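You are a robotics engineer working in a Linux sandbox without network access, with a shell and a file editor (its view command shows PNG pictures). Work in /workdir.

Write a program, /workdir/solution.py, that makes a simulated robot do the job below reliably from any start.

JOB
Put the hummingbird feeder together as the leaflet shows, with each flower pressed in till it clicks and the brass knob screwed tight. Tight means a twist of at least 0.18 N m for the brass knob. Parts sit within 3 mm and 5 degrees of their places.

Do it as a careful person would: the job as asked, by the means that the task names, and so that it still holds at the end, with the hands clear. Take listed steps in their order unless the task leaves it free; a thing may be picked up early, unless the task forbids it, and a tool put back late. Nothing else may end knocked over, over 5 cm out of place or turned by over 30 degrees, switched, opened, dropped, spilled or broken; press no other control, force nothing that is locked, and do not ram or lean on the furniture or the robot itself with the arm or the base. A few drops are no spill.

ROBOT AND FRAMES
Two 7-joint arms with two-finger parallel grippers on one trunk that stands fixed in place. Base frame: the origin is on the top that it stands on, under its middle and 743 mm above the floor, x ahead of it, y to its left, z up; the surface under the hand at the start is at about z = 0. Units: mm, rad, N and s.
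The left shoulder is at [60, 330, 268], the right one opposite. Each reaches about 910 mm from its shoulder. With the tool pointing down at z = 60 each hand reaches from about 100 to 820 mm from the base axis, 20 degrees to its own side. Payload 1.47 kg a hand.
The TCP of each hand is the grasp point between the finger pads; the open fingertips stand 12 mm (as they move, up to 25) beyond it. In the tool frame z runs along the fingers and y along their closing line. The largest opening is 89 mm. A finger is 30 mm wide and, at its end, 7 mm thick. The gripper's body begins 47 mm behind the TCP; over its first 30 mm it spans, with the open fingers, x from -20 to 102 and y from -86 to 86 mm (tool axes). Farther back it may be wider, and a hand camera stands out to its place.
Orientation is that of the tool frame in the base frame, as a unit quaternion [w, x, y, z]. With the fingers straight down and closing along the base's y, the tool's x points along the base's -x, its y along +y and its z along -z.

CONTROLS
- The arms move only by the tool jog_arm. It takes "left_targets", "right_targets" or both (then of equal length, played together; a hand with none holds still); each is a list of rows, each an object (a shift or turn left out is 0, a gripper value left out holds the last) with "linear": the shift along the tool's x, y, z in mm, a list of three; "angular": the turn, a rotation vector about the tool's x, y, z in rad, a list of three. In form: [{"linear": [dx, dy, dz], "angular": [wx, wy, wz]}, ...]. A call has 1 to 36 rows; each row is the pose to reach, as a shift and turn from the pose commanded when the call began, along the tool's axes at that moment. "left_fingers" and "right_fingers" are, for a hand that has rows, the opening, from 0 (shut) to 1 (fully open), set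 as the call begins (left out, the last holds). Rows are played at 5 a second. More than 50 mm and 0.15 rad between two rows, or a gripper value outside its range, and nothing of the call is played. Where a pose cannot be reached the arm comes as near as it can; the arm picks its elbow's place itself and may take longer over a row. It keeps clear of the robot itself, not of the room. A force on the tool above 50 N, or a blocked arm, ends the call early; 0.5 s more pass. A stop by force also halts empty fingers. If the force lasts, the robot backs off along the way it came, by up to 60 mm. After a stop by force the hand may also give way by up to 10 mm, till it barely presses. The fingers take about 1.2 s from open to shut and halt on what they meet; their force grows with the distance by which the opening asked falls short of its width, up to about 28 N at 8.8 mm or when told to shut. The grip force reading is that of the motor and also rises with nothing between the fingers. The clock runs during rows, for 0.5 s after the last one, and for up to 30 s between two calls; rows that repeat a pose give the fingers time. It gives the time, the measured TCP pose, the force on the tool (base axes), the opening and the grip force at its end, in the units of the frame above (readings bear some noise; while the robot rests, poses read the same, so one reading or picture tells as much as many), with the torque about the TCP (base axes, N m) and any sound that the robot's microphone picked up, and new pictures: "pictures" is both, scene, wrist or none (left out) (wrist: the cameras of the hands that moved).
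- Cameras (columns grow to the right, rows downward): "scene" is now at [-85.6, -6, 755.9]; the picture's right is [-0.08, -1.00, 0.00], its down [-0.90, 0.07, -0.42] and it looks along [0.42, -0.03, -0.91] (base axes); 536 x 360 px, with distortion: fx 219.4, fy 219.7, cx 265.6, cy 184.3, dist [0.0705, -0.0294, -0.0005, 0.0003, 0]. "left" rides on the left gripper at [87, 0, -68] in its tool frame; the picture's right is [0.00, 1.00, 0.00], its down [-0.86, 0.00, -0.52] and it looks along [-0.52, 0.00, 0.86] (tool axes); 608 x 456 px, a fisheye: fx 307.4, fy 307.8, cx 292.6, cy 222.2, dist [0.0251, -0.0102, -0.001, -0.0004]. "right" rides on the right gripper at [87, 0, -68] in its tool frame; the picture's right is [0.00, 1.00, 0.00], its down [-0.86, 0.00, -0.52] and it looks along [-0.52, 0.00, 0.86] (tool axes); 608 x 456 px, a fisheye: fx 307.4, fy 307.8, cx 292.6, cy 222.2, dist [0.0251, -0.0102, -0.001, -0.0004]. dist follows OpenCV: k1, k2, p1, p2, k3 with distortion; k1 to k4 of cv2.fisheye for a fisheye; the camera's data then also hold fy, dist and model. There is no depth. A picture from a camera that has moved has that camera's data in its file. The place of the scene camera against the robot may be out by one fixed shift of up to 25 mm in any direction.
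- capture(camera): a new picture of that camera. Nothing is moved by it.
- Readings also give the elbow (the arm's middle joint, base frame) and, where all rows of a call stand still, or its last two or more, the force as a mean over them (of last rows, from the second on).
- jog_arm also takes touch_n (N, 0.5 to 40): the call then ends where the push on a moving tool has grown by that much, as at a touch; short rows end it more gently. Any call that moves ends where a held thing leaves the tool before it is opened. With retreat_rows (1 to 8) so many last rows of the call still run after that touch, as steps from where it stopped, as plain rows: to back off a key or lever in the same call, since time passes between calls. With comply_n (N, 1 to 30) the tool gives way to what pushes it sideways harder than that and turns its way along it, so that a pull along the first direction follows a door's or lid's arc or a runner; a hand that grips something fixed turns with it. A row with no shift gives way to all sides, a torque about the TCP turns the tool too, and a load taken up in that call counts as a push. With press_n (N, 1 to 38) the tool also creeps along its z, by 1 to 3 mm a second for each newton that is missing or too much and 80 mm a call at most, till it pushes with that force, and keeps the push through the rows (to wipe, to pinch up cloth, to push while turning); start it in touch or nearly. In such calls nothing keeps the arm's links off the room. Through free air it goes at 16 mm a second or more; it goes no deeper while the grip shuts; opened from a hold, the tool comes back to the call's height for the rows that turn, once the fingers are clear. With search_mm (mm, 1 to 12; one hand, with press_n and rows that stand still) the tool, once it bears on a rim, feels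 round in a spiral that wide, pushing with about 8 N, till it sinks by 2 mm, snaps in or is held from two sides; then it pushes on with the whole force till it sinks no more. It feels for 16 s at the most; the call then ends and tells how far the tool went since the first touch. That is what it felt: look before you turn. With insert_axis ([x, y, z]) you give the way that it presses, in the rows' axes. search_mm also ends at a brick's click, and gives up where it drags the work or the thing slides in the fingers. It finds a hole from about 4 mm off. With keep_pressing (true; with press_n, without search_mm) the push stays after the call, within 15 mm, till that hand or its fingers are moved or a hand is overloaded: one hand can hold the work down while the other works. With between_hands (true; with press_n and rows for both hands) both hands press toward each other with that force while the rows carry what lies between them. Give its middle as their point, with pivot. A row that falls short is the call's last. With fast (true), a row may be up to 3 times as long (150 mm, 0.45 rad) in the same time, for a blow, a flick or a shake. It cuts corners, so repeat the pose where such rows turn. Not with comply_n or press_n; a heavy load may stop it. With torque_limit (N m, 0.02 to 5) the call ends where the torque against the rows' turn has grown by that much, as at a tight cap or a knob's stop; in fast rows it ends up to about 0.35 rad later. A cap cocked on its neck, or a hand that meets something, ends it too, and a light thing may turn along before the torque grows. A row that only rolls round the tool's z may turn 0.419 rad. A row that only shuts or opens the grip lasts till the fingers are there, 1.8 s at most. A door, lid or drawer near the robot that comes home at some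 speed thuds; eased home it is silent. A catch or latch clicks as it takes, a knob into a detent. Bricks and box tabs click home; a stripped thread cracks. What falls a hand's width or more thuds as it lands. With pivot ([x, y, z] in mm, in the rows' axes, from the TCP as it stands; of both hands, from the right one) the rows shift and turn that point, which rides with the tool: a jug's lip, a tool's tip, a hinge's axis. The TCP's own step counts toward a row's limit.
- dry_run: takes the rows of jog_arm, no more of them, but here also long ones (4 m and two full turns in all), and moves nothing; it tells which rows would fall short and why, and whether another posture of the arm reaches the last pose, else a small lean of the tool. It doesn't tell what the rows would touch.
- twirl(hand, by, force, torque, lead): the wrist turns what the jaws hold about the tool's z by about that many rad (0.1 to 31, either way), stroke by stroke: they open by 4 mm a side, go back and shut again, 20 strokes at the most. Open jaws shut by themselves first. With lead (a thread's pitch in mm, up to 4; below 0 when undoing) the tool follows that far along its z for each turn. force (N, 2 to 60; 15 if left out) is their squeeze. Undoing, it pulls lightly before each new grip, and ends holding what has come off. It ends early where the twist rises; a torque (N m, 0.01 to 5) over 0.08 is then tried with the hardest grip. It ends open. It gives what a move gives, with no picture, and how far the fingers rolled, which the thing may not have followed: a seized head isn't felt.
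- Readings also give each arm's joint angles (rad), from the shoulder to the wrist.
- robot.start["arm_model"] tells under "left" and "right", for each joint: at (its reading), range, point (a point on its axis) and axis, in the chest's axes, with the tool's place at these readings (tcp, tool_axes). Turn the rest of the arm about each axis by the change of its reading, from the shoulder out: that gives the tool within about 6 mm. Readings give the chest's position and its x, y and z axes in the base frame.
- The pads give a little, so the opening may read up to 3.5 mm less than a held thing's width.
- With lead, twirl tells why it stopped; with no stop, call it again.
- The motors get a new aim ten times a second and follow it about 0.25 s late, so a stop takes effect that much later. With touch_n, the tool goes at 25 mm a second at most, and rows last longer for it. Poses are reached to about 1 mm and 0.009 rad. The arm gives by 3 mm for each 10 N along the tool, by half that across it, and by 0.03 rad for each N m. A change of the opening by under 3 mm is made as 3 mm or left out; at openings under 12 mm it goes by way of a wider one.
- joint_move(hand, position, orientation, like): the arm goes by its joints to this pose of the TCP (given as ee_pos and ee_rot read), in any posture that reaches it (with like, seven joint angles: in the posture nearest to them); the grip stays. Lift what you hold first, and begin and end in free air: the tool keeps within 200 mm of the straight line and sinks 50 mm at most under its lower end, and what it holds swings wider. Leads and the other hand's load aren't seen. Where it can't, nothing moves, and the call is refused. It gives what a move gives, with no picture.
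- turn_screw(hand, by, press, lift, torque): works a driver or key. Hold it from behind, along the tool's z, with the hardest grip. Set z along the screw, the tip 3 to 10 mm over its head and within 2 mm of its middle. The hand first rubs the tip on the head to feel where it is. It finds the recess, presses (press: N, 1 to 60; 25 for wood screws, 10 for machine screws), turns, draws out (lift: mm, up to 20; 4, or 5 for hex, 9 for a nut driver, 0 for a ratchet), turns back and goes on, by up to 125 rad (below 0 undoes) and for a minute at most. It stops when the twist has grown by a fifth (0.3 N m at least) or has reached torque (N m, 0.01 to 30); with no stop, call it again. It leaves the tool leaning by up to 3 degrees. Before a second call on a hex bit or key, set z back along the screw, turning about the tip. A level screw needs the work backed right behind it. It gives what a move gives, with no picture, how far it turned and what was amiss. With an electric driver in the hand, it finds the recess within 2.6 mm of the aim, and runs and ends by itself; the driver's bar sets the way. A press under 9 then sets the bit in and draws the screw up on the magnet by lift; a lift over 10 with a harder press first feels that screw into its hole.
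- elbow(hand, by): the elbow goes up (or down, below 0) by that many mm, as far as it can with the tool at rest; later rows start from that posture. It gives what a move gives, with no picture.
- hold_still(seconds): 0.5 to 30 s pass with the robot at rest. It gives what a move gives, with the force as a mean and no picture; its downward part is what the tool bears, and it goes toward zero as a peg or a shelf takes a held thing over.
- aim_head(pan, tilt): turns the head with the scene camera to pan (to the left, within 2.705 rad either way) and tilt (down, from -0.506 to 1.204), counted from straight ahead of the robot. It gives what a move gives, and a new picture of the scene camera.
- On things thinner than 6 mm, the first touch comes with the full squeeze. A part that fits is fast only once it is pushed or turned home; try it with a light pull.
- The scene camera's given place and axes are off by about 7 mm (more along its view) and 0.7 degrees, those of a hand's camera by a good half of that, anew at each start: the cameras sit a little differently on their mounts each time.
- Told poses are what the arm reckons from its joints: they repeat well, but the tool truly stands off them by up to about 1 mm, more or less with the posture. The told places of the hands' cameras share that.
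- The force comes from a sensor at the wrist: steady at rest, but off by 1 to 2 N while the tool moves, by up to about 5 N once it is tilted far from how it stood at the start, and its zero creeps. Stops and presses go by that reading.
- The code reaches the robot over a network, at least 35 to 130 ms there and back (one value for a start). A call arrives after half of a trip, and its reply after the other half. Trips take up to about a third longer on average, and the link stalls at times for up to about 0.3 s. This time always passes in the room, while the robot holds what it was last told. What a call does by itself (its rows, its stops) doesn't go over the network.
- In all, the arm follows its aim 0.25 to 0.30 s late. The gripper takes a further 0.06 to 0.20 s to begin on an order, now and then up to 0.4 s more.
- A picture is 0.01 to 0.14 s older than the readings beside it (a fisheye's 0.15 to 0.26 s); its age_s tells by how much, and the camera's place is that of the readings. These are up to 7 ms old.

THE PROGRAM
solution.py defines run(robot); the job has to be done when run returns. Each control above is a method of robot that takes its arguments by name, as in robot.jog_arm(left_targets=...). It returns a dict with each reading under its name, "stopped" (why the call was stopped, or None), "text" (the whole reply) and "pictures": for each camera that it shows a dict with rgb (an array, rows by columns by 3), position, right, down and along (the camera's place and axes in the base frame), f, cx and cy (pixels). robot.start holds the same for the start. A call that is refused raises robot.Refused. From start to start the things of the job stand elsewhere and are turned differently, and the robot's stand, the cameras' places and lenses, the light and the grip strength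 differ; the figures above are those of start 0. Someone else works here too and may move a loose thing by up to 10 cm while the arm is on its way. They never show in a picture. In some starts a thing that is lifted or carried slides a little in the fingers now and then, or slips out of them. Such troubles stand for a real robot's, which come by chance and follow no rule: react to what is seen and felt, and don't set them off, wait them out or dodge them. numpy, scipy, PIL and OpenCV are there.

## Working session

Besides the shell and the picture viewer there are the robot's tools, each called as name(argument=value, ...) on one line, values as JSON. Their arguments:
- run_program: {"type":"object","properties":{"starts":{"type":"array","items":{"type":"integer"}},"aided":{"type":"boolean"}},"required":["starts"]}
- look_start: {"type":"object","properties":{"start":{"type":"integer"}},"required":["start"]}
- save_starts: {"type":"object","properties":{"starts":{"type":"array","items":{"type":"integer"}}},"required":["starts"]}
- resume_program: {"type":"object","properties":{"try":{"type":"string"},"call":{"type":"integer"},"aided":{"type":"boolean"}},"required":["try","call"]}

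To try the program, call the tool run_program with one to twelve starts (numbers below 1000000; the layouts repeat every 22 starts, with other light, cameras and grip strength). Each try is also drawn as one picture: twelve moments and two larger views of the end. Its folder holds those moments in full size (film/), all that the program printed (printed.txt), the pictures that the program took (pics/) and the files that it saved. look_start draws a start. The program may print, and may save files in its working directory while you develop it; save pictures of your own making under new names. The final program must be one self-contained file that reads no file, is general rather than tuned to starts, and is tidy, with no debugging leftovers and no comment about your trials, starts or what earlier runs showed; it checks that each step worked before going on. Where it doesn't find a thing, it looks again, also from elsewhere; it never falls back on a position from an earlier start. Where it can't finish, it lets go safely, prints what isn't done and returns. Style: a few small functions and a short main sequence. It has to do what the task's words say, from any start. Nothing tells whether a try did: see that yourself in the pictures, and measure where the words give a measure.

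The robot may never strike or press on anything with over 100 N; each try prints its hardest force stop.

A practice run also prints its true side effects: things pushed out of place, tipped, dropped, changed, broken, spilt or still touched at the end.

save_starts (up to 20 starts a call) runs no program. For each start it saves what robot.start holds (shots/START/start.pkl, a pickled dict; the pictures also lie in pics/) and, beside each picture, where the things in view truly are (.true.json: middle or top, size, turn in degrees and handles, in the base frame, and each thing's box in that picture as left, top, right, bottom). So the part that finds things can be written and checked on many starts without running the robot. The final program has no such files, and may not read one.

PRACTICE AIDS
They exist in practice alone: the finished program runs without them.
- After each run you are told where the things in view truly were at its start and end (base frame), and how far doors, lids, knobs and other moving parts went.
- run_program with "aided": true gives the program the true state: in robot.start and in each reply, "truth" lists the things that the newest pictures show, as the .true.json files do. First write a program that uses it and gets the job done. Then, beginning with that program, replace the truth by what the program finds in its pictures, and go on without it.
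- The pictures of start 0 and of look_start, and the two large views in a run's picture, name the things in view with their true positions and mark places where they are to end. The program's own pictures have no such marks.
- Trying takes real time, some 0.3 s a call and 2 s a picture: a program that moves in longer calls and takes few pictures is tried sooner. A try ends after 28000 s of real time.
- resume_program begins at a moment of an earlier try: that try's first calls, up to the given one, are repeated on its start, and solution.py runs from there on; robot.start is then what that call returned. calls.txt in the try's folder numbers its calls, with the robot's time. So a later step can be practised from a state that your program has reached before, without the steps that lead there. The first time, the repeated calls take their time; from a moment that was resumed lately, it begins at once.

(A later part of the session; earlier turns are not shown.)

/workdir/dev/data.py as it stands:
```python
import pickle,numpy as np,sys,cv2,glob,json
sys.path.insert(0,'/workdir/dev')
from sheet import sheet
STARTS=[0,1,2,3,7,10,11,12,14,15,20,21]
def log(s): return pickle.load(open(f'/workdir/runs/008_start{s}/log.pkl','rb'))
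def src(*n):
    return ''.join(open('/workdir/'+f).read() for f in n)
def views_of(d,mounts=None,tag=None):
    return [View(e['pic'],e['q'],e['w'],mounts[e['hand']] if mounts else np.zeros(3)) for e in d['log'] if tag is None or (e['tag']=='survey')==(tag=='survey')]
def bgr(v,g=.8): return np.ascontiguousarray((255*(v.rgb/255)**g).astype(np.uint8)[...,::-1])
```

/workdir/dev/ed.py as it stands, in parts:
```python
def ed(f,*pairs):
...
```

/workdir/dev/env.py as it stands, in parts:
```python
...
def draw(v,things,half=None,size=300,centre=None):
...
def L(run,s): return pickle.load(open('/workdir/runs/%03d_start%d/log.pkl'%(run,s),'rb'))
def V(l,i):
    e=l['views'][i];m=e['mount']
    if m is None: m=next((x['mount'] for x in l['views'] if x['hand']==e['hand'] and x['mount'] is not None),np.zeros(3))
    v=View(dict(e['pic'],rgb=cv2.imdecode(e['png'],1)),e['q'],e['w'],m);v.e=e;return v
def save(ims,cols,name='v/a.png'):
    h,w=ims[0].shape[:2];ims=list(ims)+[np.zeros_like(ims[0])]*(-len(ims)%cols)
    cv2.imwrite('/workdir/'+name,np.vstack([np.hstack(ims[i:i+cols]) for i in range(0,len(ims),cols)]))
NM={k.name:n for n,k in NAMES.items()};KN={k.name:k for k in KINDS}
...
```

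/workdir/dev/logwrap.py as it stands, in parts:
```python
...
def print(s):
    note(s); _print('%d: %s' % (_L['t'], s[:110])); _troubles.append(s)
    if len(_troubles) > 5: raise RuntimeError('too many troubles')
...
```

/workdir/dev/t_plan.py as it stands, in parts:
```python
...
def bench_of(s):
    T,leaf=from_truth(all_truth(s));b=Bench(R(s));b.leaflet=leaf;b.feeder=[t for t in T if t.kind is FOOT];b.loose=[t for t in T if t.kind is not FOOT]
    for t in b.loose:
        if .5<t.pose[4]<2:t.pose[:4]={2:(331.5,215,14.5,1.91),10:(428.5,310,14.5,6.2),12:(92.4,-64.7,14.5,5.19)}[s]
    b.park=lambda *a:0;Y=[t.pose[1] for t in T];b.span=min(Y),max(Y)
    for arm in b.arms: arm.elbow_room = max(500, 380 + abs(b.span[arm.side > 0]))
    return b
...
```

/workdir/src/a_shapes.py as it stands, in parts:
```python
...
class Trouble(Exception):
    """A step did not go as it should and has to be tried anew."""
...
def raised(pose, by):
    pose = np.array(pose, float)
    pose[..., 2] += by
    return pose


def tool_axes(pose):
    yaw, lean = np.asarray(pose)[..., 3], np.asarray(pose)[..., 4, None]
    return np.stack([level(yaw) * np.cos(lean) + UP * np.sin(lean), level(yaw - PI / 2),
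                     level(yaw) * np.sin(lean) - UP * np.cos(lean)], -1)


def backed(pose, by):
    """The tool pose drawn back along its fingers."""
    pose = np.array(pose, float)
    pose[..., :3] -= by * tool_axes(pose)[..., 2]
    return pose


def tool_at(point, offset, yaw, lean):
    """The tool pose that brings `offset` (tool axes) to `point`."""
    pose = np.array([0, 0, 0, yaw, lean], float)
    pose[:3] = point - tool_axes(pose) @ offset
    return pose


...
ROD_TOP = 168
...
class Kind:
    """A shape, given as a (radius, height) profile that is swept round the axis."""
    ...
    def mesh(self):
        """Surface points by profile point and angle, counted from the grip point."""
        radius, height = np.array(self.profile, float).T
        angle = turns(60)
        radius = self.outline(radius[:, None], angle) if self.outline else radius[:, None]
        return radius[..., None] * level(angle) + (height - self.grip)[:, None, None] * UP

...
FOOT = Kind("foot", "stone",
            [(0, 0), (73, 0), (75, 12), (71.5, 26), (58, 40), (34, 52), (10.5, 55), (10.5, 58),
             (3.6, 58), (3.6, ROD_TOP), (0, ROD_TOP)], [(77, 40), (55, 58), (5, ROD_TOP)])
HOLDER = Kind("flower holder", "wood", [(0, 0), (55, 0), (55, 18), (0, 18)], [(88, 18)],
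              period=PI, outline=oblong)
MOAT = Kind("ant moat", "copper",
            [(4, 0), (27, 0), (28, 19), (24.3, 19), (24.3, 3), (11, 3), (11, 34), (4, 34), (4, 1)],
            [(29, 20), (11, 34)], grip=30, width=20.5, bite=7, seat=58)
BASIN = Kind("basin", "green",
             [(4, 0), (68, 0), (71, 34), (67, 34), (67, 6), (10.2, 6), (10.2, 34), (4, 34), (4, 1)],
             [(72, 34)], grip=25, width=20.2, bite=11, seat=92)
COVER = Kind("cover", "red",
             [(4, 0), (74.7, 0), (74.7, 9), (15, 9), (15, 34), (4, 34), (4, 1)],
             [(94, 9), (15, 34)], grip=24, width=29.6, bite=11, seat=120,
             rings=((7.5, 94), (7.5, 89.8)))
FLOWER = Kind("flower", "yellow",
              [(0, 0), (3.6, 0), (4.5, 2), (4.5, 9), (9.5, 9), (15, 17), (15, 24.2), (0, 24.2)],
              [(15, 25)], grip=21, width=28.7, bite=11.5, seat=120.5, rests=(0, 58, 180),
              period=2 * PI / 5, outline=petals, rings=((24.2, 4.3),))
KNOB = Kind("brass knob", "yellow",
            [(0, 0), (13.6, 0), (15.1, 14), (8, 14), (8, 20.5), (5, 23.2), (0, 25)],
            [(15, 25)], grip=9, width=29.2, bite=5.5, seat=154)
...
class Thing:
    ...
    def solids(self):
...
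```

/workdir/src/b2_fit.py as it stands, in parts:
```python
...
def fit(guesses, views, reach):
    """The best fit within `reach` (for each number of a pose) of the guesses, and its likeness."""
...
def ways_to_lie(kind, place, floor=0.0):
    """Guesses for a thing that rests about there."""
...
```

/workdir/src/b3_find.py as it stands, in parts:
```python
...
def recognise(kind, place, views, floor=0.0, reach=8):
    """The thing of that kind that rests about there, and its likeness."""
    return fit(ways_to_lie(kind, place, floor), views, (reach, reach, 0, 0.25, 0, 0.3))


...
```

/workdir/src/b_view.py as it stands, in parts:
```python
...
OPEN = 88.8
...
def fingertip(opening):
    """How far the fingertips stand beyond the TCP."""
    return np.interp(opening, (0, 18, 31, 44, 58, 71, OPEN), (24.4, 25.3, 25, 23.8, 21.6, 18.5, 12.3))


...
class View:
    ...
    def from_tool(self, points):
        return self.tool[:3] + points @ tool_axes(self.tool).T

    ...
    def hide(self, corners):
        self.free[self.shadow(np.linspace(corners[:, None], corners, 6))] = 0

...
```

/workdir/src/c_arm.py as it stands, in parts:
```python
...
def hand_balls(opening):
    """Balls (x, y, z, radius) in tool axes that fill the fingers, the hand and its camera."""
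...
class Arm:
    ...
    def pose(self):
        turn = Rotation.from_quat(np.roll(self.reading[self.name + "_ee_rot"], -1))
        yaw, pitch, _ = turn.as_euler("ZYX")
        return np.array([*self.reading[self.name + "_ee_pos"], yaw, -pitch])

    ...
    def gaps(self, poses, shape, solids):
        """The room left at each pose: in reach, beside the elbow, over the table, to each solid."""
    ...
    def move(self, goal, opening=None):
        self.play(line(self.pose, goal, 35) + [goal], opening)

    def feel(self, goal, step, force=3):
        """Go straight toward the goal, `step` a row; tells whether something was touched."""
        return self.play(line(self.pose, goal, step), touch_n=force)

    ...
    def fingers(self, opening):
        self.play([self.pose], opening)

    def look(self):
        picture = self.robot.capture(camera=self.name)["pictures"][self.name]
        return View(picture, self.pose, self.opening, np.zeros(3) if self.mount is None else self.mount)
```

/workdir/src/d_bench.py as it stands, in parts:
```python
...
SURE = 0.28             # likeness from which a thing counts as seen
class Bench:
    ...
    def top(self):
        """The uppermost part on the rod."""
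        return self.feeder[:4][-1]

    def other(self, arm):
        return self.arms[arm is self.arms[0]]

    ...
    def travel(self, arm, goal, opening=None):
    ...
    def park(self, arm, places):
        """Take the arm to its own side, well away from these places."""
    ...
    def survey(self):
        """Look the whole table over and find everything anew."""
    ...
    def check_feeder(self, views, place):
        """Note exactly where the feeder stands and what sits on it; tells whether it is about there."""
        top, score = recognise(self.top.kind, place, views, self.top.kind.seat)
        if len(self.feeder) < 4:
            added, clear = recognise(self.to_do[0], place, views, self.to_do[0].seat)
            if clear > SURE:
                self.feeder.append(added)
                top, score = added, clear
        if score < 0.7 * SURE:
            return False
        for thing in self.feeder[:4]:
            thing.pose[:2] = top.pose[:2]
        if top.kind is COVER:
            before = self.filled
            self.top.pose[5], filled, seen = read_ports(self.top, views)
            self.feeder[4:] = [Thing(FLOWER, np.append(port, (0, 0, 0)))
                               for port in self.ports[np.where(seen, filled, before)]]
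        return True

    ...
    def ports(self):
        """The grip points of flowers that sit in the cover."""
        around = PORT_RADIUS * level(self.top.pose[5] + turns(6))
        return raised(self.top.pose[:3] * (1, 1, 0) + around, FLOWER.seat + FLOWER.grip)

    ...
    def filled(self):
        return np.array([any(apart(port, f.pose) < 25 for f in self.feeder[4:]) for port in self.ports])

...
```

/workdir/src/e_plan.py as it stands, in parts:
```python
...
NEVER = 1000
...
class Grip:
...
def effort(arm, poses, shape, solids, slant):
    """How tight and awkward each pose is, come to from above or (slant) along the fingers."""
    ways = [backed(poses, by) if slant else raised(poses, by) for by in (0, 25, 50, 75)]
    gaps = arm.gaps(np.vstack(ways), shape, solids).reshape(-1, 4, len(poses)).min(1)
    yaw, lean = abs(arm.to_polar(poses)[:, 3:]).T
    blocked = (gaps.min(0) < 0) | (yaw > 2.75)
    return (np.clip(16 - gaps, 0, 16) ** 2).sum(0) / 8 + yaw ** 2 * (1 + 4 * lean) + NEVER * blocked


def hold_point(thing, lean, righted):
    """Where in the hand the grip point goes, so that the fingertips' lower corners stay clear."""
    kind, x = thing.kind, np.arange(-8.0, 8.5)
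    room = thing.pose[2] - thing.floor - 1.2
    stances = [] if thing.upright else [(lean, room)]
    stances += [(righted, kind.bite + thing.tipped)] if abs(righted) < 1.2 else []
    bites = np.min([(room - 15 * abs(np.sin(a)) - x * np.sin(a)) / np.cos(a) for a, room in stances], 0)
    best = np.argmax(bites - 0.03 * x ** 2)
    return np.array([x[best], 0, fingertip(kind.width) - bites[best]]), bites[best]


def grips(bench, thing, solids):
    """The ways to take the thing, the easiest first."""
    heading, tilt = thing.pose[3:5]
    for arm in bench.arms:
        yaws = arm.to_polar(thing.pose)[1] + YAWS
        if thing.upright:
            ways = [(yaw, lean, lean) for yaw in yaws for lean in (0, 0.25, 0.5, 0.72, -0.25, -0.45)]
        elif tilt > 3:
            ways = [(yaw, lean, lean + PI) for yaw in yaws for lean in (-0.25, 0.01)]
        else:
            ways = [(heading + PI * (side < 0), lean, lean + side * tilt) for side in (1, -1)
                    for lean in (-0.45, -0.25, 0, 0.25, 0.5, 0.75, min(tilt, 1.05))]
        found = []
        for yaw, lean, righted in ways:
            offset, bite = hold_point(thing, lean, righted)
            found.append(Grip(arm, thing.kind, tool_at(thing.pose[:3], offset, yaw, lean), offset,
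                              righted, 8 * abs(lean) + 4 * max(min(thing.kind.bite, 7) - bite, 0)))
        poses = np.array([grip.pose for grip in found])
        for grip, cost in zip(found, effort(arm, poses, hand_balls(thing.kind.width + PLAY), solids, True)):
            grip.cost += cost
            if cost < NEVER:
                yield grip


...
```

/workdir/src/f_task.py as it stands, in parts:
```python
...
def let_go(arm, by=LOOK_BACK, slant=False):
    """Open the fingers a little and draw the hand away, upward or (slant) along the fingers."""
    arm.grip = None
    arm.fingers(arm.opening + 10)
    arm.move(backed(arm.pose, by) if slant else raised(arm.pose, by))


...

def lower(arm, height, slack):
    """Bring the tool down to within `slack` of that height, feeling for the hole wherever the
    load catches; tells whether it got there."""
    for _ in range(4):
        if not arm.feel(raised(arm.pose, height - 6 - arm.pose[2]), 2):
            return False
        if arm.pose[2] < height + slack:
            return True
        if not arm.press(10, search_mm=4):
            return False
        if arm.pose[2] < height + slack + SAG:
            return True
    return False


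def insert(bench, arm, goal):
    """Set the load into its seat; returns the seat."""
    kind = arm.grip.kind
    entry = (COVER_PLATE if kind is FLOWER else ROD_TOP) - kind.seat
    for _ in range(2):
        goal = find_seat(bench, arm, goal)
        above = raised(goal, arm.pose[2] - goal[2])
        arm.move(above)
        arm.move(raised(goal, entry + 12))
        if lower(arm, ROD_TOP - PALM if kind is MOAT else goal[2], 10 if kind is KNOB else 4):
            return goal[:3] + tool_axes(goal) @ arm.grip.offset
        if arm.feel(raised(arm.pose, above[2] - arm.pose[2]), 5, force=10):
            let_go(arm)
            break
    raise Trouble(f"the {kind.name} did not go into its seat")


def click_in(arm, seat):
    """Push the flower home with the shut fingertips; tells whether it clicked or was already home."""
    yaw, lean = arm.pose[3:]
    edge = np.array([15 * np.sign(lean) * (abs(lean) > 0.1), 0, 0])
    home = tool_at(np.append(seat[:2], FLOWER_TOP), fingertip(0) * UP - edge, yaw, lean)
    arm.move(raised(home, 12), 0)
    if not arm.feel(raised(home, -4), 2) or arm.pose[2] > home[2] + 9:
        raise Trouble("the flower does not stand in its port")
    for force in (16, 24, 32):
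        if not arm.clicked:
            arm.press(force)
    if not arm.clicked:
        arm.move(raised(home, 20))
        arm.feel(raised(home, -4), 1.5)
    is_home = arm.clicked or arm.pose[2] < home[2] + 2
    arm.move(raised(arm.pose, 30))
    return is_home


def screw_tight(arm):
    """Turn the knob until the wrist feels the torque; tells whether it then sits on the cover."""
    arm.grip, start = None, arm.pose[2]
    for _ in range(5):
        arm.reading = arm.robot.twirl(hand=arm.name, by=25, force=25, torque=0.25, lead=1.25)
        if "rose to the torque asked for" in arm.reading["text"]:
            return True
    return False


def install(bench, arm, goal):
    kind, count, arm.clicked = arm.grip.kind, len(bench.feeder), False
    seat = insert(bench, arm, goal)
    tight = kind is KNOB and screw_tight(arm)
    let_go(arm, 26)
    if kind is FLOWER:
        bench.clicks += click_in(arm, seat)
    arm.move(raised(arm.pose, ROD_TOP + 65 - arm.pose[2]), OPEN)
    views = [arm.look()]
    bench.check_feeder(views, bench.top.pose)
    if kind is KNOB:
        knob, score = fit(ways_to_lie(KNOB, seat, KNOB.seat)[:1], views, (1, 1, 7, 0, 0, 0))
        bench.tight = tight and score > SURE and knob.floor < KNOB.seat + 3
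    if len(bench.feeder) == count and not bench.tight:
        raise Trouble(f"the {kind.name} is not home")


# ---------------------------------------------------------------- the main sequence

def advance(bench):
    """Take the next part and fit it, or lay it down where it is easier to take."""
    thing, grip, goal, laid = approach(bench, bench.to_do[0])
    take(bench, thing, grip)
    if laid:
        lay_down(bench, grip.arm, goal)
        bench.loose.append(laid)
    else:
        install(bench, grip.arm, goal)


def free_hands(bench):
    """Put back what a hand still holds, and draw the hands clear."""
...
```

```bash
cd /workdir && cat dev/logwrap.py dev/env.py dev/build.sh dev/ed.py dev/t_plan.py dev/st.py dev/lg; ls dev runs
```

```text
# ======== development logging (not part of the final program)
import pickle, time, traceback
np.set_printoptions(precision=2, suppress=True, linewidth=200)
_L = dict(t=0.0, calls=[], views=[], n=0, truth=None, pic=0)
_F = open('dev.txt', 'w'); _print = print; _T0 = time.time(); _troubles = []
def note(*a): _print('%6.1f #%d' % (_L['t'], _L['n']), *a, flush=True, file=_F)
def print(s):
    note(s); _print('%d: %s' % (_L['t'], s[:110])); _troubles.append(s)
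    if len(_troubles) > 5: raise RuntimeError('too many troubles')
class _Proxy:
    def __init__(s, r): s.r = r; s.start = r.start; s.Refused = r.Refused
    def __getattr__(s, name):
        f = getattr(s.r, name)
        def call(**k):
            if _L['t'] > 1100 or _L['n'] > 900 or time.time() - _T0 > 3000: raise RuntimeError('time guard')
            r = f(**k); _L['n'] += 1
            _L['t'] = r.get('clock', _L['t'])
            if r.get('pictures'): _L['truth'] = r.get('truth')
            h = k.get('hand') or ('left' if 'left_targets' in k else 'right')
            opts = {a: b for a, b in k.items() if 'targets' not in a}
            _L['calls'].append((name, h, opts, {a: b for a, b in r.items() if a not in ('pictures',)}))
            if name == 'elbow': note('   . elbow', k, _L['calls'][-2][3].get(h + '_elbow'), r[h + '_elbow'], r['stopped'])
            if name in ('jog_arm', 'twirl'):
                extra = [l for l in r['text'].splitlines() if not re.match(r'(left|right|chest|clock|head )', l)]
                o = ' '.join('%s=%s' % (a.replace(h + '_', ''), np.round(b, 2)) for a, b in opts.items() if a not in ('hand', 'insert_axis'))
                note('   .', h[0], name[:3], len(k.get(h + '_targets', [])), o, np.array(r[h + '_ee_pos']), 'F', np.array(r[h + '_force']), 'w', r[h + '_width'], ' | '.join(extra)[:200])
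            elif name == 'dry_run' and 'fall short' in r['text']: note('   . dry:', r['text'][:150].replace('\n', ' '))
            return r
        return call
def _wrap(owner, name, after):
    d = owner if isinstance(owner, dict) else None
    f = d[name] if d else getattr(owner, name)
    def g(*a, **k):
        r = f(*a, **k); after(r, *a, **k); return r
    if d: d[name] = g
    else: setattr(owner, name, g)
_NAMES = {'foot': 'feeder foot', 'ant moat': 'ant moat', 'basin': 'nectar basin', 'cover': 'feeder cover', 'flower': 'feeder flower', 'brass knob': 'brass knob', 'flower holder': 'flower holder'}
def _true(t):
    c = [x for x in (_L['truth'] or []) if x['name'] == _NAMES[t.kind.name]]
    if not c: return ''
    x = min(c, key=lambda x: apart(x['centre'], t.pose))
    return 'TRUE %s tilt %s yaw %s' % (x['centre'], x.get('tilt'), x.get('yaw'))
def _fit(r, guesses, views, reach):
    note('  fit', r[0].kind.name, r[0].pose, '%.2f' % r[1], 'v', [getattr(v, 'no', -1) for v in views], _true(r[0]))
def _look(v, arm):
    v.no = len(_L['views'])
    _L['views'].append(dict(pic={a: b for a, b in v.picture.items() if a != 'rgb'}, png=cv2.imencode('.png', v.picture['rgb'])[1], q=v.tool, w=v.opening, hand=arm.name, truth=_L['truth'], n=_L['n'], t=_L['t'], mount=arm.mount,
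                            held=arm.grip and (arm.grip.kind.name, arm.grip.offset.copy(), arm.grip.righted)))
def _plan(r, bench, thing):
    g, goal, laid = r
    note('PLAN', thing.kind.name, thing.pose, g.arm.name, g.arm.to_polar(g.pose), 'off', g.offset, '->', g.arm.to_polar(goal), 'RELAY' if laid else '')
_wrap(globals(), 'fit', _fit); _wrap(Arm, 'look', _look); _wrap(globals(), 'plan_for', _plan)
_wrap(globals(), 'take', lambda r, b, t, g: note('TOOK', t.kind.name, 'off', g.offset))
_wrap(globals(), 'find_seat', lambda r, b, a, g: note('SEAT goal', r))
_wrap(globals(), 'install', lambda r, b, a, g: note('INSTALLED', b.feeder[-1].kind.name))
_wrap(Bench, 'survey', lambda r, b: note('SURVEY', b.leaflet, [a.mount for a in b.arms]))
_run = run
def run(robot):
    try:
        p = _Proxy(robot); _run(p)
        r = p.capture(camera='scene')
    except Exception: note(traceback.format_exc()); _print(traceback.format_exc()[-400:])
    finally: _print('real %d s' % (time.time() - _T0)); pickle.dump(_L, open('log.pkl', 'wb'))
exec(open('/workdir/dev/data.py').read())
import os,time
exec(src(*[f for f in ('src/a_shapes.py','src/b_view.py','src/b2_fit.py','src/b3_find.py','src/c_arm.py','src/d_bench.py','src/e_plan.py','src/f_task.py','dev/truth.py') if os.path.exists('/workdir/'+f)]))
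SIDE=dict(left=1,right=-1)
np.set_printoptions(precision=2,suppress=True,linewidth=150)
def draw(v,things,half=None,size=300,centre=None):
    c=v.project(things[0].pose[:3] if centre is None else centre)
    P=[]
    for t in things:
        A=thing_axes(t.pose);P.append(v.project(outline(t.kind,(v.eye-t.pose[:3])@A)@A.T+t.pose[:3]))
    if half is None:
        q=P[0].reshape(-1,2);c=(q.max(0)+q.min(0))/2;half=np.ptp(q,axis=0).max()*.6
    k=size/2/half;M=np.array([[k,0,size/2-k*c[0]],[0,k,size/2-k*c[1]]])
    im=cv2.warpAffine(bgr(v),M,(size,size),flags=cv2.INTER_CUBIC)
    for p in np.vstack(P).mean(1): cv2.circle(im,tuple(np.int32(16*(p*k+M[:,2]))),10,(255,80,0),-1,cv2.LINE_AA,4)
    return im
def calibrated(s):
    d=log(s);V=views_of(d)
    m={h:find_mount([v for v,e in zip(V,d['log']) if e['hand']==h and e['tag']=='survey']) for h in SIDE}
    return d,views_of(d,m),m
MOUNT_AX=np.array([[0,1,0],[-.8562,0,-.5167],[-.5167,0,.8562]]).T
M10=dict(left=np.array([-4.0,-3.0,.6]),right=np.array([-2.6,4.7,1.]))
def loadpic(p):
    p=p.replace('.png','');d=json.load(open(p+'.json')); d={k:(np.array(v) if isinstance(v,list) else v) for k,v in d.items()}
    d['rgb']=cv2.imread(p+'.png')[...,::-1].copy(); return d
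def view_from(c,w,m):
    R=np.column_stack([c['right'],c['down'],c['along']])@MOUNT_AX.T;e=Rotation.from_matrix(R).as_euler('ZYX')
    return View(c,np.array([*(c['position']-R@(86.4,0,-67.6)),e[0],-e[1]]),w,m)
def old(run,i,h,w=88.8): return view_from(loadpic('/workdir/runs/%03d_start10/pics/%03d_%s'%(run,i,h)),w,M10[h])
def L(run,s): return pickle.load(open('/workdir/runs/%03d_start%d/log.pkl'%(run,s),'rb'))
def V(l,i):
    e=l['views'][i];m=e['mount']
    if m is None: m=next((x['mount'] for x in l['views'] if x['hand']==e['hand'] and x['mount'] is not None),np.zeros(3))
    v=View(dict(e['pic'],rgb=cv2.imdecode(e['png'],1)),e['q'],e['w'],m);v.e=e;return v
def save(ims,cols,name='v/a.png'):
    h,w=ims[0].shape[:2];ims=list(ims)+[np.zeros_like(ims[0])]*(-len(ims)%cols)
    cv2.imwrite('/workdir/'+name,np.vstack([np.hstack(ims[i:i+cols]) for i in range(0,len(ims),cols)]))
NM={k.name:n for n,k in NAMES.items()};KN={k.name:k for k in KINDS}
def true_of(e,k,c): return min((t for t in e['truth'] if t['name']==NM[k.name]),key=lambda t:length(t['centre']-c[:3]))
#!/bin/bash
cd /workdir
cat src/a_shapes.py src/b_view.py src/b2_fit.py src/b3_find.py src/c_arm.py src/d_bench.py src/e_plan.py src/f_task.py "$@" > solution.py
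python -c "import ast;ast.parse(open('solution.py').read())" && wc -l solution.py
def ed(f,*pairs):
    p='/workdir/'+f;s=open(p).read()
    for a,b in zip(pairs[::2],pairs[1::2]):
        if isinstance(a,tuple):
            i=s.index(a[0]);j=s.index(a[1],i+1) if a[1] else len(s);s=s[:i]+b+s[j:]
        else:
            assert s.count(a)==1,(f,a,s.count(a));s=s.replace(a,b)
    open(p,'w').write(s)
exec(open('/workdir/dev/env.py').read())
def all_truth(s):
    T={}
    for f in glob.glob(f'shots/{s}/pics/*.true.json'):
        j=json.load(open(f));j=j['things'] if isinstance(j,dict) else j
        for t in j:T[str(t['centre'])]=t
    if s in STARTS: T={str(t['centre']):t for e in log(s)['log'][:10] for t in e['truth']}
    return list(T.values())
class R:
    def __init__(s,n): s.start=pickle.load(open(f'shots/{n}/start.pkl','rb'))
    def dry_run(s,**k): return dict(text='')
def bench_of(s):
    T,leaf=from_truth(all_truth(s));b=Bench(R(s));b.leaflet=leaf;b.feeder=[t for t in T if t.kind is FOOT];b.loose=[t for t in T if t.kind is not FOOT]
    for t in b.loose:
        if .5<t.pose[4]<2:t.pose[:4]={2:(331.5,215,14.5,1.91),10:(428.5,310,14.5,6.2),12:(92.4,-64.7,14.5,5.19)}[s]
    b.park=lambda *a:0;Y=[t.pose[1] for t in T];b.span=min(Y),max(Y)
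    for arm in b.arms: arm.elbow_room = max(500, 380 + abs(b.span[arm.side > 0]))
    return b
if __name__=='__main__':
  for s in map(int,sys.argv[1:]):
    b=bench_of(s);o='';t0=time.time()
    if not b.feeder: print(s,'no foot');continue
    for k in STEPS:
        c=[t for t in b.loose if t.kind is k]
        if not c:
            o+='[no %s] '%k.name
            if k in(MOAT,BASIN,COVER):b.feeder.append(Thing(k,np.array([*b.seats(k)[0],0,0,0])))
            continue
        t=min(c,key=lambda t:(not t.upright,apart(t.pose,b.top.pose)))
        for n in range(4):
            try:g,goal,laid=plan_for(b,t)
            except Trouble as e:o+='!!FAIL %s %s'%(k.name,t.pose[:2]);b.loose.remove(t);break
            P=g.arm.to_polar(g.pose);Q=g.arm.to_polar(goal);b.loose.remove(t);D=direct_plans(b,t,[t])
            if laid or abs(P[4])>.3 or g.cost>25 or not t.upright: o+='\n   %s%.0f@%d,%d %s r%d y%.1f l%.2f c%.0f/%.0f %s -> r%d y%.1f l%.2f %s '%(k.name,np.degrees(t.pose[4]),*t.pose[:2],g.arm.name[0],P[0],P[3],P[4],g.cost,D[0][0] if D else -1,g.offset[::2].round(),Q[0],Q[3],Q[4],'RELAY %s'%laid.pose[:2] if laid else '')
            else:o+='%s%.0f '%(g.arm.name[0],D[0][0])
            if laid:b.loose.append(laid);t=laid
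            else:b.feeder.append(Thing(k,np.array([*(goal[:3]+tool_axes(goal)@g.offset),0,0,0])));break
    print(s,'%.0fs'%(time.time()-t0),o)
import re,sys,glob,os
run=int(sys.argv[1])
for d in sorted(glob.glob('/workdir/runs/%03d_start*'%run),key=lambda d:int(d.split('start')[1])):
    f=d+'/dev.txt' if os.path.exists(d+'/dev.txt') else d+'/printed.txt'
    o='';g=None
    for l in open(f):
        num=lambda s:[float(x) for x in re.findall(r'-?\d+\.?\d*',s)]
        if 'TOOK' in l: k=l.split('TOOK ')[1].split(' off')[0].split()[-1][0];g=None;o+=' '+k.upper()
        elif 'SEAT' in l: g=num(l.split('goal')[1]);o+=('(%.1f)'%g[4] if abs(g[4])>.05 else '')+':'
        elif 'INSTALLED' in l: g=None
        elif 'Looking again' in l: o+='!';g=None
        elif g and 'touch_n' in l: o+='t%.0f'%(num(re.search(r'\[(.*?)\]',l)[1])[2]-g[2])+('*' if 'snap' in l else '')
        elif g and 'search_mm' in l: o+='s'+('*' if 'snap' in l else '')
        elif g and 'press_n' in l: o+='p'+('*' if 'snap' in l else '')
    print(d.split('start')[1],o[:260])
#!/bin/bash
# lg RUN START FROM TO
f=/workdir/runs/$(printf %03d $1)_start$2; [ -f $f/dev.txt ] && f=$f/dev.txt || f=$f/printed.txt
sed -n "$3,$4p" $f | sed -E 's/the commanded pose.*//; s/stopped in row ([0-9]+) \((left|right) hand\): /STOP\1 /; s/the force on the tool changed by as much as was asked;/touch/; s/the (left|right) tool went since the first touch/went/; s/ \|? ?stops so far: [0-9]+//; s/it sank and bears again, or is held from two sides;/sank/; s/ +/ /g; s/\[ /[/g; s/ \]/]/g; s/jog //; s/ \. / /' | cut -c1-${W:-190}
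dev:
ba.pkl
base0.py
base1.py
build.sh
calib.py
cam.py
data.py
ed.py
env.py
gather.py
lg
logwrap.py
meas.py
names.py
old_gatherer.py
s_flower.py
s_rest.py
shape.py
sheet.py
st.py
t_close.py
t_col.py
t_held.py
t_plan.py
t_survey.py
truth.py

runs:
003_start10
004_start10
005_start10
006_start10
007_start4
008_start0
008_start1
008_start10
008_start11
008_start12
008_start14
008_start15
008_start2
008_start20
008_start21
008_start3
008_start7
009_start21
010_start0
010_start1
010_start10
010_start11
010_start12
010_start13
010_start14
010_start16
010_start2
010_start20
010_start21
010_start4
```

```bash
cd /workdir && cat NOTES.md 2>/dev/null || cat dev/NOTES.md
```

```text
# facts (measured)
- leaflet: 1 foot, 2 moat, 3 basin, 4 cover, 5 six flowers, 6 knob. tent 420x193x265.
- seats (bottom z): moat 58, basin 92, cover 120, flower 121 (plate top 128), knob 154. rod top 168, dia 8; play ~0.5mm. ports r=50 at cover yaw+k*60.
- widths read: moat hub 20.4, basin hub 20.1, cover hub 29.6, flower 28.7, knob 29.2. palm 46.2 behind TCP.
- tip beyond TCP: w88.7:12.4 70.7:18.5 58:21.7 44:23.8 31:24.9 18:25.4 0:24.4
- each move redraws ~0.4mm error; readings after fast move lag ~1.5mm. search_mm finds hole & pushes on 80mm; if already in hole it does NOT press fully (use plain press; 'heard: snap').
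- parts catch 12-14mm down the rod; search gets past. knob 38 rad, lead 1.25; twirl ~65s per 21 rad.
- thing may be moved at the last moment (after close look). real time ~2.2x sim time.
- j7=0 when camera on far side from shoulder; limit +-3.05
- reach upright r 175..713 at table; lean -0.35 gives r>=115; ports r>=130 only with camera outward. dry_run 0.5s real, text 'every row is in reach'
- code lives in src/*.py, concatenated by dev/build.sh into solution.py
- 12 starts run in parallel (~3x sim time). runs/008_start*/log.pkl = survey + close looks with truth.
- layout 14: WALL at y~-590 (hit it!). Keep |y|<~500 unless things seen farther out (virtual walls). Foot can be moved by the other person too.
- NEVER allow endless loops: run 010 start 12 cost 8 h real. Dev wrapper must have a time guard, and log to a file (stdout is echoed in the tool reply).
```

```bash
cd /workdir && export OMP_NUM_THREADS=1 && cat > /tmp/t1.py <<'E'
exec(open('/workdir/dev/t_plan.py').read().split("if __name__")[0])
b=bench_of(12)
t=[t for t in b.loose if t.tipped][0];print(t.pose,[x.pose for x in b.loose if x.kind is HOLDER])
H=[x for x in b.loose if x.kind is HOLDER][0]
arm=b.arms[0];heading,tilt=t.pose[3:5]
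for lean in (-0.7,-0.45,-0.25,0):
  for side in (1,):
    off,bite=hold_point(t,lean,lean+side*tilt)
    print('lean',lean,'off',off,'bite',bite)
    for x in (-10,-8,-4,0,4,8,10):
        o=''
        for z in (15,18,21,24):
            p=tool_at(t.pose[:3],np.array([x,0,z]),heading,lean)
            g=arm.gaps(np.array([backed(p,k) for k in (0,25,50,75)]),hand_balls(40.7),b.solids([t])).min(1)
            sh=hand_balls(28.7);low=((p[:3]+sh[:,:3]@tool_axes(p).T)[:,2]-sh[:,3]).min()
            o+='  z%d gap %.1f low %.1f'%(z,g.min(),low)
        print('   x',x,o)
E
python /tmp/t1.py
```

```text
[ 92.4  -64.7   14.5    5.19   1.01  -1.64] [array([143.  ,  44.  ,   0.  ,   0.  ,   0.  ,   0.12])]
lean -0.7 off [ 3.    0.   17.73] bite 7.323929657936805
   x -10   z15 gap -7.4 low -7.9  z18 gap -5.1 low -5.6  z21 gap -3.2 low -3.3  z24 gap -1.5 low -1.0
   x -8   z15 gap -7.8 low -6.6  z18 gap -6.1 low -4.3  z21 gap -4.5 low -2.0  z24 gap -2.8 low 0.3
   x -4   z15 gap -10.3 low -4.0  z18 gap -8.7 low -1.7  z21 gap -7.1 low 0.6  z24 gap -5.3 low 2.9
   x 0   z15 gap -12.7 low -1.4  z18 gap -11.2 low 0.9  z21 gap -9.4 low 3.2  z24 gap -7.3 low 5.5
   x 4   z15 gap -14.9 low 1.2  z18 gap -13.1 low 3.5  z21 gap -10.9 low 5.7  z24 gap -8.6 low 8.0
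   x 8   z15 gap -16.2 low 3.7  z18 gap -14.0 low 6.0  z21 gap -11.6 low 8.3  z24 gap -9.0 low 10.6
   x 10   z15 gap -16.4 low 5.0  z18 gap -14.0 low 7.3  z21 gap -11.5 low 9.6  z24 gap -8.9 low 11.9
lean -0.45 off [-2.    0.   18.47] bite 6.582892943149215
   x -10   z15 gap -1.6 low -4.3  z18 gap -0.4 low -1.6  z21 gap 0.8 low 1.2  z24 gap 2.0 low 3.9
   x -8   z15 gap -3.3 low -3.4  z18 gap -2.1 low -0.7  z21 gap -0.9 low 2.0  z24 gap 0.5 low 4.7
   x -4   z15 gap -6.7 low -1.6  z18 gap -5.5 low 1.1  z21 gap -3.4 low 3.8  z24 gap -0.6 low 6.5
   x 0   z15 gap -7.0 low 0.1  z18 gap -4.3 low 2.8  z21 gap -1.6 low 5.5  z24 gap 0.2 low 8.2
   x 4   z15 gap -7.1 low 1.8  z18 gap -5.9 low 4.5  z21 gap -3.2 low 7.2  z24 gap -0.5 low 9.9
   x 8   z15 gap -6.8 low 3.6  z18 gap -4.1 low 6.3  z21 gap -1.4 low 9.0  z24 gap 0.2 low 11.7
   x 10   z15 gap -6.0 low 4.4  z18 gap -4.2 low 7.1  z21 gap -3.0 low 9.8  z24 gap -0.7 low 12.6
lean -0.25 off [-6.    0.   16.36] bite 8.689564579427085
   x -10   z15 gap -0.7 low -0.7  z18 gap -0.0 low 2.2  z21 gap 0.7 low 5.1  z24 gap 1.4 low 8.1
   x -8   z15 gap -2.6 low -0.2  z18 gap -1.9 low 2.7  z21 gap -1.2 low 5.6  z24 gap -0.4 low 8.5
   x -4   z15 gap -6.2 low 0.8  z18 gap -5.5 low 3.7  z21 gap -4.8 low 6.6  z24 gap -1.9 low 9.5
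   x 0   z15 gap -9.6 low 1.8  z18 gap -6.7 low 4.7  z21 gap -3.8 low 7.6  z24 gap -0.9 low 10.5
   x 4   z15 gap -8.6 low 2.8  z18 gap -5.9 low 5.7  z21 gap -4.6 low 8.6  z24 gap -1.7 low 11.5
   x 8   z15 gap -9.5 low 3.8  z18 gap -6.6 low 6.7  z21 gap -3.6 low 9.6  z24 gap -0.8 low 12.5
   x 10   z15 gap -9.0 low 4.3  z18 gap -6.1 low 7.2  z21 gap -3.4 low 10.1  z24 gap -2.0 low 13.0
lean 0 off [-8.    0.   12.67] bite 12.386157231710877
   x -10   z15 gap -0.1 low 4.4  z18 gap 0.5 low 7.4  z21 gap 0.5 low 10.4  z24 gap 0.5 low 13.4
   x -8   z15 gap -2.0 low 4.4  z18 gap -1.4 low 7.4  z21 gap -1.4 low 10.4  z24 gap -1.4 low 13.4
   x -4   z15 gap -5.1 low 4.4  z18 gap -5.1 low 7.4  z21 gap -5.1 low 10.4  z24 gap -3.6 low 13.4
   x 0   z15 gap -8.9 low 4.4  z18 gap -8.9 low 7.4  z21 gap -6.6 low 10.4  z24 gap -3.6 low 13.4
   x 4   z15 gap -12.0 low 4.4  z18 gap -9.6 low 7.4  z21 gap -6.6 low 10.4  z24 gap -3.6 low 13.4
   x 8   z15 gap -10.6 low 4.4  z18 gap -9.6 low 7.4  z21 gap -6.6 low 10.4  z24 gap -3.6 low 13.4
   x 10   z15 gap -11.2 low 4.4  z18 gap -9.6 low 7.4  z21 gap -6.6 low 10.4  z24 gap -3.6 low 13.4
```

```bash
cd /workdir && export OMP_NUM_THREADS=1 && cat > /tmp/t2.py <<'E'
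exec(open('/workdir/dev/env.py').read())
ROD=Kind("rod","yellow",[(3.6,0),(3.6,7),(3.6,14),(0,14)],[(5,14)])
ROD2=Kind("rod","yellow",[(3.6,0),(3.6,20),(3.6,40),(0,40)],[(5,40)])
ims=[]
for s in (0,1,2,4,10,11,13,14,16,20,21):
    l=L(10,s);seen=set()
    for i,e in enumerate(l['views']):
        if not e['held'] or e['held'][0] not in('ant moat','basin','cover','brass knob'):continue
        k=KN[e['held'][0]];top={MOAT:FOOT,BASIN:MOAT,COVER:BASIN,KNOB:COVER}[k]
        T=[t for t in e['truth'] if t['name']==NM[top.name]]
        if not T or e['q'][2]<170 or k in seen: continue
        seen.add(k)
        c=np.array(T[0]['centre'],float);v=V(l,i);v.hide(v.from_tool(e['held'][1])+k.mesh[:,::6].reshape(-1,3))
        t,sc=recognise(top,c+(2,-2,0),[v],top.seat)
        R=ROD if top is COVER else ROD2
        r,sr=recognise(R,t.pose,[v],168-R.bulk[0][1],reach=5)
        print(s,top.name,(t.pose-np.r_[c,0,0,0])[:2],'%.2f'%sc,'rod',r.pose[:2]-c[:2],'%.2f'%sr)
        ims.append(draw(v,[r],size=150))
save(ims,9)
E
python /tmp/t2.py
```

```text
0 foot [ 0.51 -0.11] 0.41 rod [0.05 0.6 ] 0.55
0 ant moat [ 0.   -0.26] 0.51 rod [0.12 0.36] 0.54
0 basin [-0.26 -0.47] 0.34 rod [ 0.49 -0.02] 0.57
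1 foot [ 0.66 -0.54] 0.40 rod [ 0.66 -0.36] 0.55
1 ant moat [-0.66 -0.02] 0.47 rod [-0.52 -0.58] 0.58
1 basin [-0.51 -0.28] 0.29 rod [-0.84  0.46] 0.58
1 cover [-0.04  0.24] 0.54 rod [ 0.81 -0.35] 0.49
2 foot [-0.15  0.76] 0.43 rod [-0.09  0.71] 0.55
2 ant moat [-0.75  1.26] 0.49 rod [-0.24  1.29] 0.54
2 basin [-1.03  3.61] 0.29 rod [-1.44  3.66] 0.54
4 foot [-0.2  -0.09] 0.41 rod [ 1.13 -0.38] 0.51
4 ant moat [-1.25  1.27] 0.52 rod [-0.15  0.78] 0.52
4 basin [-0.36  0.09] 0.35 rod [0.21 0.09] 0.55
10 foot [0.33 0.  ] 0.42 rod [0.11 0.12] 0.57
10 ant moat [-0.01  0.31] 0.51 rod [-0.45  0.68] 0.54
10 basin [-1.33  0.14] 0.32 rod [-1.13  0.36] 0.47
11 foot [-0.57  0.41] 0.41 rod [-0.23  0.21] 0.55
11 ant moat [-0.39  0.52] 0.44 rod [-0.26  1.01] 0.52
11 basin [-0.29 -0.06] 0.33 rod [ 0.21 -0.55] 0.57
13 foot [ 1.11 -0.99] 0.42 rod [ 0.97 -0.76] 0.54
13 ant moat [ 0.14 -0.66] 0.51 rod [ 0.24 -1.18] 0.57
13 basin [-0.1  -3.27] 0.27 rod [-0.15 -1.56] 0.58
14 foot [0.52 0.07] 0.39 rod [0.55 0.17] 0.56
14 ant moat [-0.03  0.23] 0.44 rod [0.38 0.83] 0.52
14 basin [-1.28  0.32] 0.31 rod [-1.27  0.23] 0.56
14 cover [-0.38  0.01] 0.54 rod [ 0.04 -0.53] 0.43
16 foot [-0.36  0.68] 0.40 rod [ 0.79 -0.37] 0.49
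16 ant moat [-0.59  1.03] 0.52 rod [1.31 0.4 ] 0.56
16 basin [ 1.98 -0.97] 0.28 rod [ 1.78 -1.22] 0.59
20 foot [-0.61 -0.3 ] 0.44 rod [ 0.24 -0.44] 0.53
20 ant moat [-0.84 -0.41] 0.51 rod [ 0.1 -1. ] 0.55
20 basin [-0.38 -0.84] 0.35 rod [-0.88 -1.11] 0.50
21 foot [ 0.57 -3.19] 0.42 rod [ 0.8  -2.91] 0.54
21 ant moat [-1.06 -3.27] 0.52 rod [-1.04 -2.02] 0.56
21 basin [3.27 1.48] 0.15 rod [ 0.8 -3.5] 0.56
```

```bash
cd /workdir && export OMP_NUM_THREADS=1 && cat > /tmp/e.py <<'E'
exec(open('/workdir/dev/ed.py').read())
ed('src/a_shapes.py',
'''HOLDER = Kind(''','''ROD = Kind("rod", "yellow", [(3.6, 0), (3.6, 20), (3.6, 40), (0, 40)], [(5, 40)], seat=ROD_TOP - 40)
HOLDER = Kind(''')
ed('src/d_bench.py',
'''                top, score = added, clear
''','''                top, score = added, clear
        if top.kind is not COVER:
            rod, clear = recognise(ROD, top.pose, views, ROD.seat, reach=6)
            if clear > 1.5 * SURE:
                top.pose[:2], score = rod.pose[:2], clear
''')
ed('src/e_plan.py',
('def hold_point','def grips'),'''def hold_points(thing, lean, righted):
    """(offset, cost) for places in the hand where the grip point may go, so that the fingertips'
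    lower corners stay clear. A tipped thing may also be taken with a corner of the fingers."""
    kind, x = thing.kind, np.arange(-10.0, 10.5)
    room = thing.pose[2] - thing.floor - 1.2
    stances = [] if thing.upright else [(lean, room)]
    stances += [(righted, kind.bite + thing.tipped)] if abs(righted) < 1.2 else []
    bites = np.min([(room - 15 * abs(np.sin(a)) - x * np.sin(a)) / np.cos(a) for a, room in stances], 0)
    best = np.argmax(bites - 0.03 * x ** 2 - NEVER * (abs(x) > 8))
    choice = [(x[best], bites[best], 0)] + [(x[i], min(bites[i], 5), 20) for i in (0, -1) if thing.tipped]
    return [(np.array([x, 0, fingertip(kind.width) - bite]), cost + 4 * max(min(kind.bite, 7) - bite, 0))
            for x, bite, cost in choice]


''',
('        found = []\n        for yaw, lean, righted in ways','        poses = np.array([grip.pose'),
'''        found = [Grip(arm, thing.kind, tool_at(thing.pose[:3], offset, yaw, lean), offset, righted,
                      cost + 8 * abs(lean))
                 for yaw, lean, righted in ways for offset, cost in hold_points(thing, lean, righted)]
''',
'blocked = (gaps.min(0) < 0) | (yaw > 2.75)','blocked = (gaps[0] < 0) | (gaps.min(0) < -1.5) | (yaw > 2.75)')
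ed('src/f_task.py',
'def lower(arm, height, slack):','def lower(arm, height, slack, search):',
'search_mm=4)','search_mm=search)',
'''    for _ in range(2):
        goal = find_seat''','''    for search in (4, 7):
        goal = find_seat''',
'10 if kind is KNOB else 4):','10 if kind is KNOB else 4, search):',
('def screw_tight','# ---------------------------------------------------------------- the main'),
'''def screw_tight(arm):
    """Turn the knob; tells whether the wrist came to feel the torque."""
    arm.grip = None
    for _ in range(5):
        arm.reading = arm.robot.twirl(hand=arm.name, by=25, force=25, torque=0.25, lead=1.25)
        if "rose to the torque asked for" in arm.reading["text"]:
            return True
    return False


def look_back(bench, arm):
    """Draw the hand up and see how the feeder stands now; returns the view."""
    arm.move(raised(arm.pose, ROD_TOP + 65 - arm.pose[2]), OPEN)
    view = arm.look()
    if not bench.check_feeder([view], bench.top.pose):
        raise Trouble("the feeder is not where it was")
    return view


def install(bench, arm, goal):
    kind, count, arm.clicked = arm.grip.kind, len(bench.feeder), False
    seat = insert(bench, arm, goal)
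    tight = kind is KNOB and screw_tight(arm)
    let_go(arm, 26)
    if kind is FLOWER:
        click_in(arm, seat)
        bench.clicks += 1
    view = look_back(bench, arm)
    if kind is KNOB:
        knob, score = fit(ways_to_lie(KNOB, seat, KNOB.seat)[:1], [view], (1, 1, 7, 0, 0, 0))
        bench.tight = tight and score > SURE and knob.floor < KNOB.seat + 3
    if len(bench.feeder) == count and not bench.tight:
        raise Trouble(f"the {kind.name} is not home")


def press_flowers(bench):
    """Push on each flower in the cover, as one of them is not known to have clicked."""
    for port in np.flatnonzero(bench.filled):
        flower = Thing(FLOWER, np.append(bench.ports[port], (0, 0, 0)))
        grip = min(grips(bench, flower, bench.solids(bench.feeder[4:])), key=lambda grip: grip.cost)
        bench.park(bench.other(grip.arm), [flower.pose])
        bench.travel(grip.arm, raised(grip.pose, 60), OPEN)
        look_back(bench, grip.arm)
        grip.arm.clicked = False
        click_in(grip.arm, bench.ports[port])
    bench.clicks = bench.filled.sum()


''',
'''tells whether it clicked or was already home."""''','''it has to click, or to be home already."""''',
('    if not arm.clicked:\n        arm.move(raised(home, 20))','def screw_tight'),
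'''    if not arm.clicked:
        arm.move(raised(home, 20))
        arm.feel(raised(home, -4), 1.5)
        if arm.pose[2] > home[2] + 2:
            raise Trouble("the flower does not click")
    arm.move(raised(arm.pose, 30))


''',
('def run(robot)',None),
'''def next_step(bench):
    if bench.stale:
        free_hands(bench)
        bench.survey()
    elif len(bench.feeder[4:]) > bench.clicks:
        press_flowers(bench)
    else:
        advance(bench)


def withdraw(bench):
    free_hands(bench)
    for arm in bench.arms:
        bench.park(arm, [thing.pose for thing in bench.feeder] or [(200, 0)])


def attempt(step, bench, robot):
    try:
        step(bench)
    except (Trouble, robot.Refused) as trouble:
        print(f"A step failed: {trouble}.")
        bench.stale = True


def run(robot):
    bench = Bench(robot)
    for _ in range(40):
        if not bench.to_do or bench.surveys > 8:
            break
        attempt(next_step, bench, robot)
    attempt(withdraw, bench, robot)
    print("Not done: " + ", ".join(kind.name for kind in bench.to_do) if bench.to_do else "Done.")
''')
E
python /tmp/e.py && sed -i "s/'Looking again'/'A step failed'/" dev/st.py && dev/build.sh dev/logwrap.py && python dev/names.py && python dev/t_plan.py 12 2 10 11 2>&1 | cut -c1-250
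```

```text
1343 solution.py
UNDEFINED top self
unused: []
12 2s l7 r2 r15 r30 r32 r32 l46 r43 
   flower58@92,-64 l r413 y0.4 l-0.45 c67/101 [-10.  22.] -> r698 y0.3 l0.56  
   brass knob0@574,8 r r615 y1.2 l-0.45 c19/-1 [ 8. 22.] -> r416 y0.0 l-0.45 RELAY [350. -35.] r2 
2 3s l4 l4 r4 l31 r35 l35 r44 r45 
   flower58@331,215 l r288 y-0.9 l0.75 c35/93 [-4. 17.] -> r570 y-2.2 l-0.26  r4 
10 3s l0 l0 r0 l34 l30 l35 l42 l41 
   flower58@428,310 l r378 y-0.0 l-0.25 c9/76 [-6. 16.] -> r412 y-0.3 l0.76  r0 
11 3s r4 r4 r4 r32 l34 r35 r43 
   flower180@456,21 l r502 y0.0 l0.01 c21/-1 [ 0. 23.] -> r509 y0.5 l1.08 RELAY [ 350. -110.] 
   flower58@350,-110 r r367 y2.0 l0.75 c22/70 [-4. 17.] -> r230 y-0.5 l-0.26  
   flower180@179,93 l r264 y0.0 l0.01 c21/-1 [ 0. 23.] -> r509 y0.5 l1.08 RELAY [ 350. -110.] 
   flower58@350,-110 l r535 y0.5 l-0.25 c2/77 [-6. 16.] -> r647 y0.0 l0.76  r4 
```

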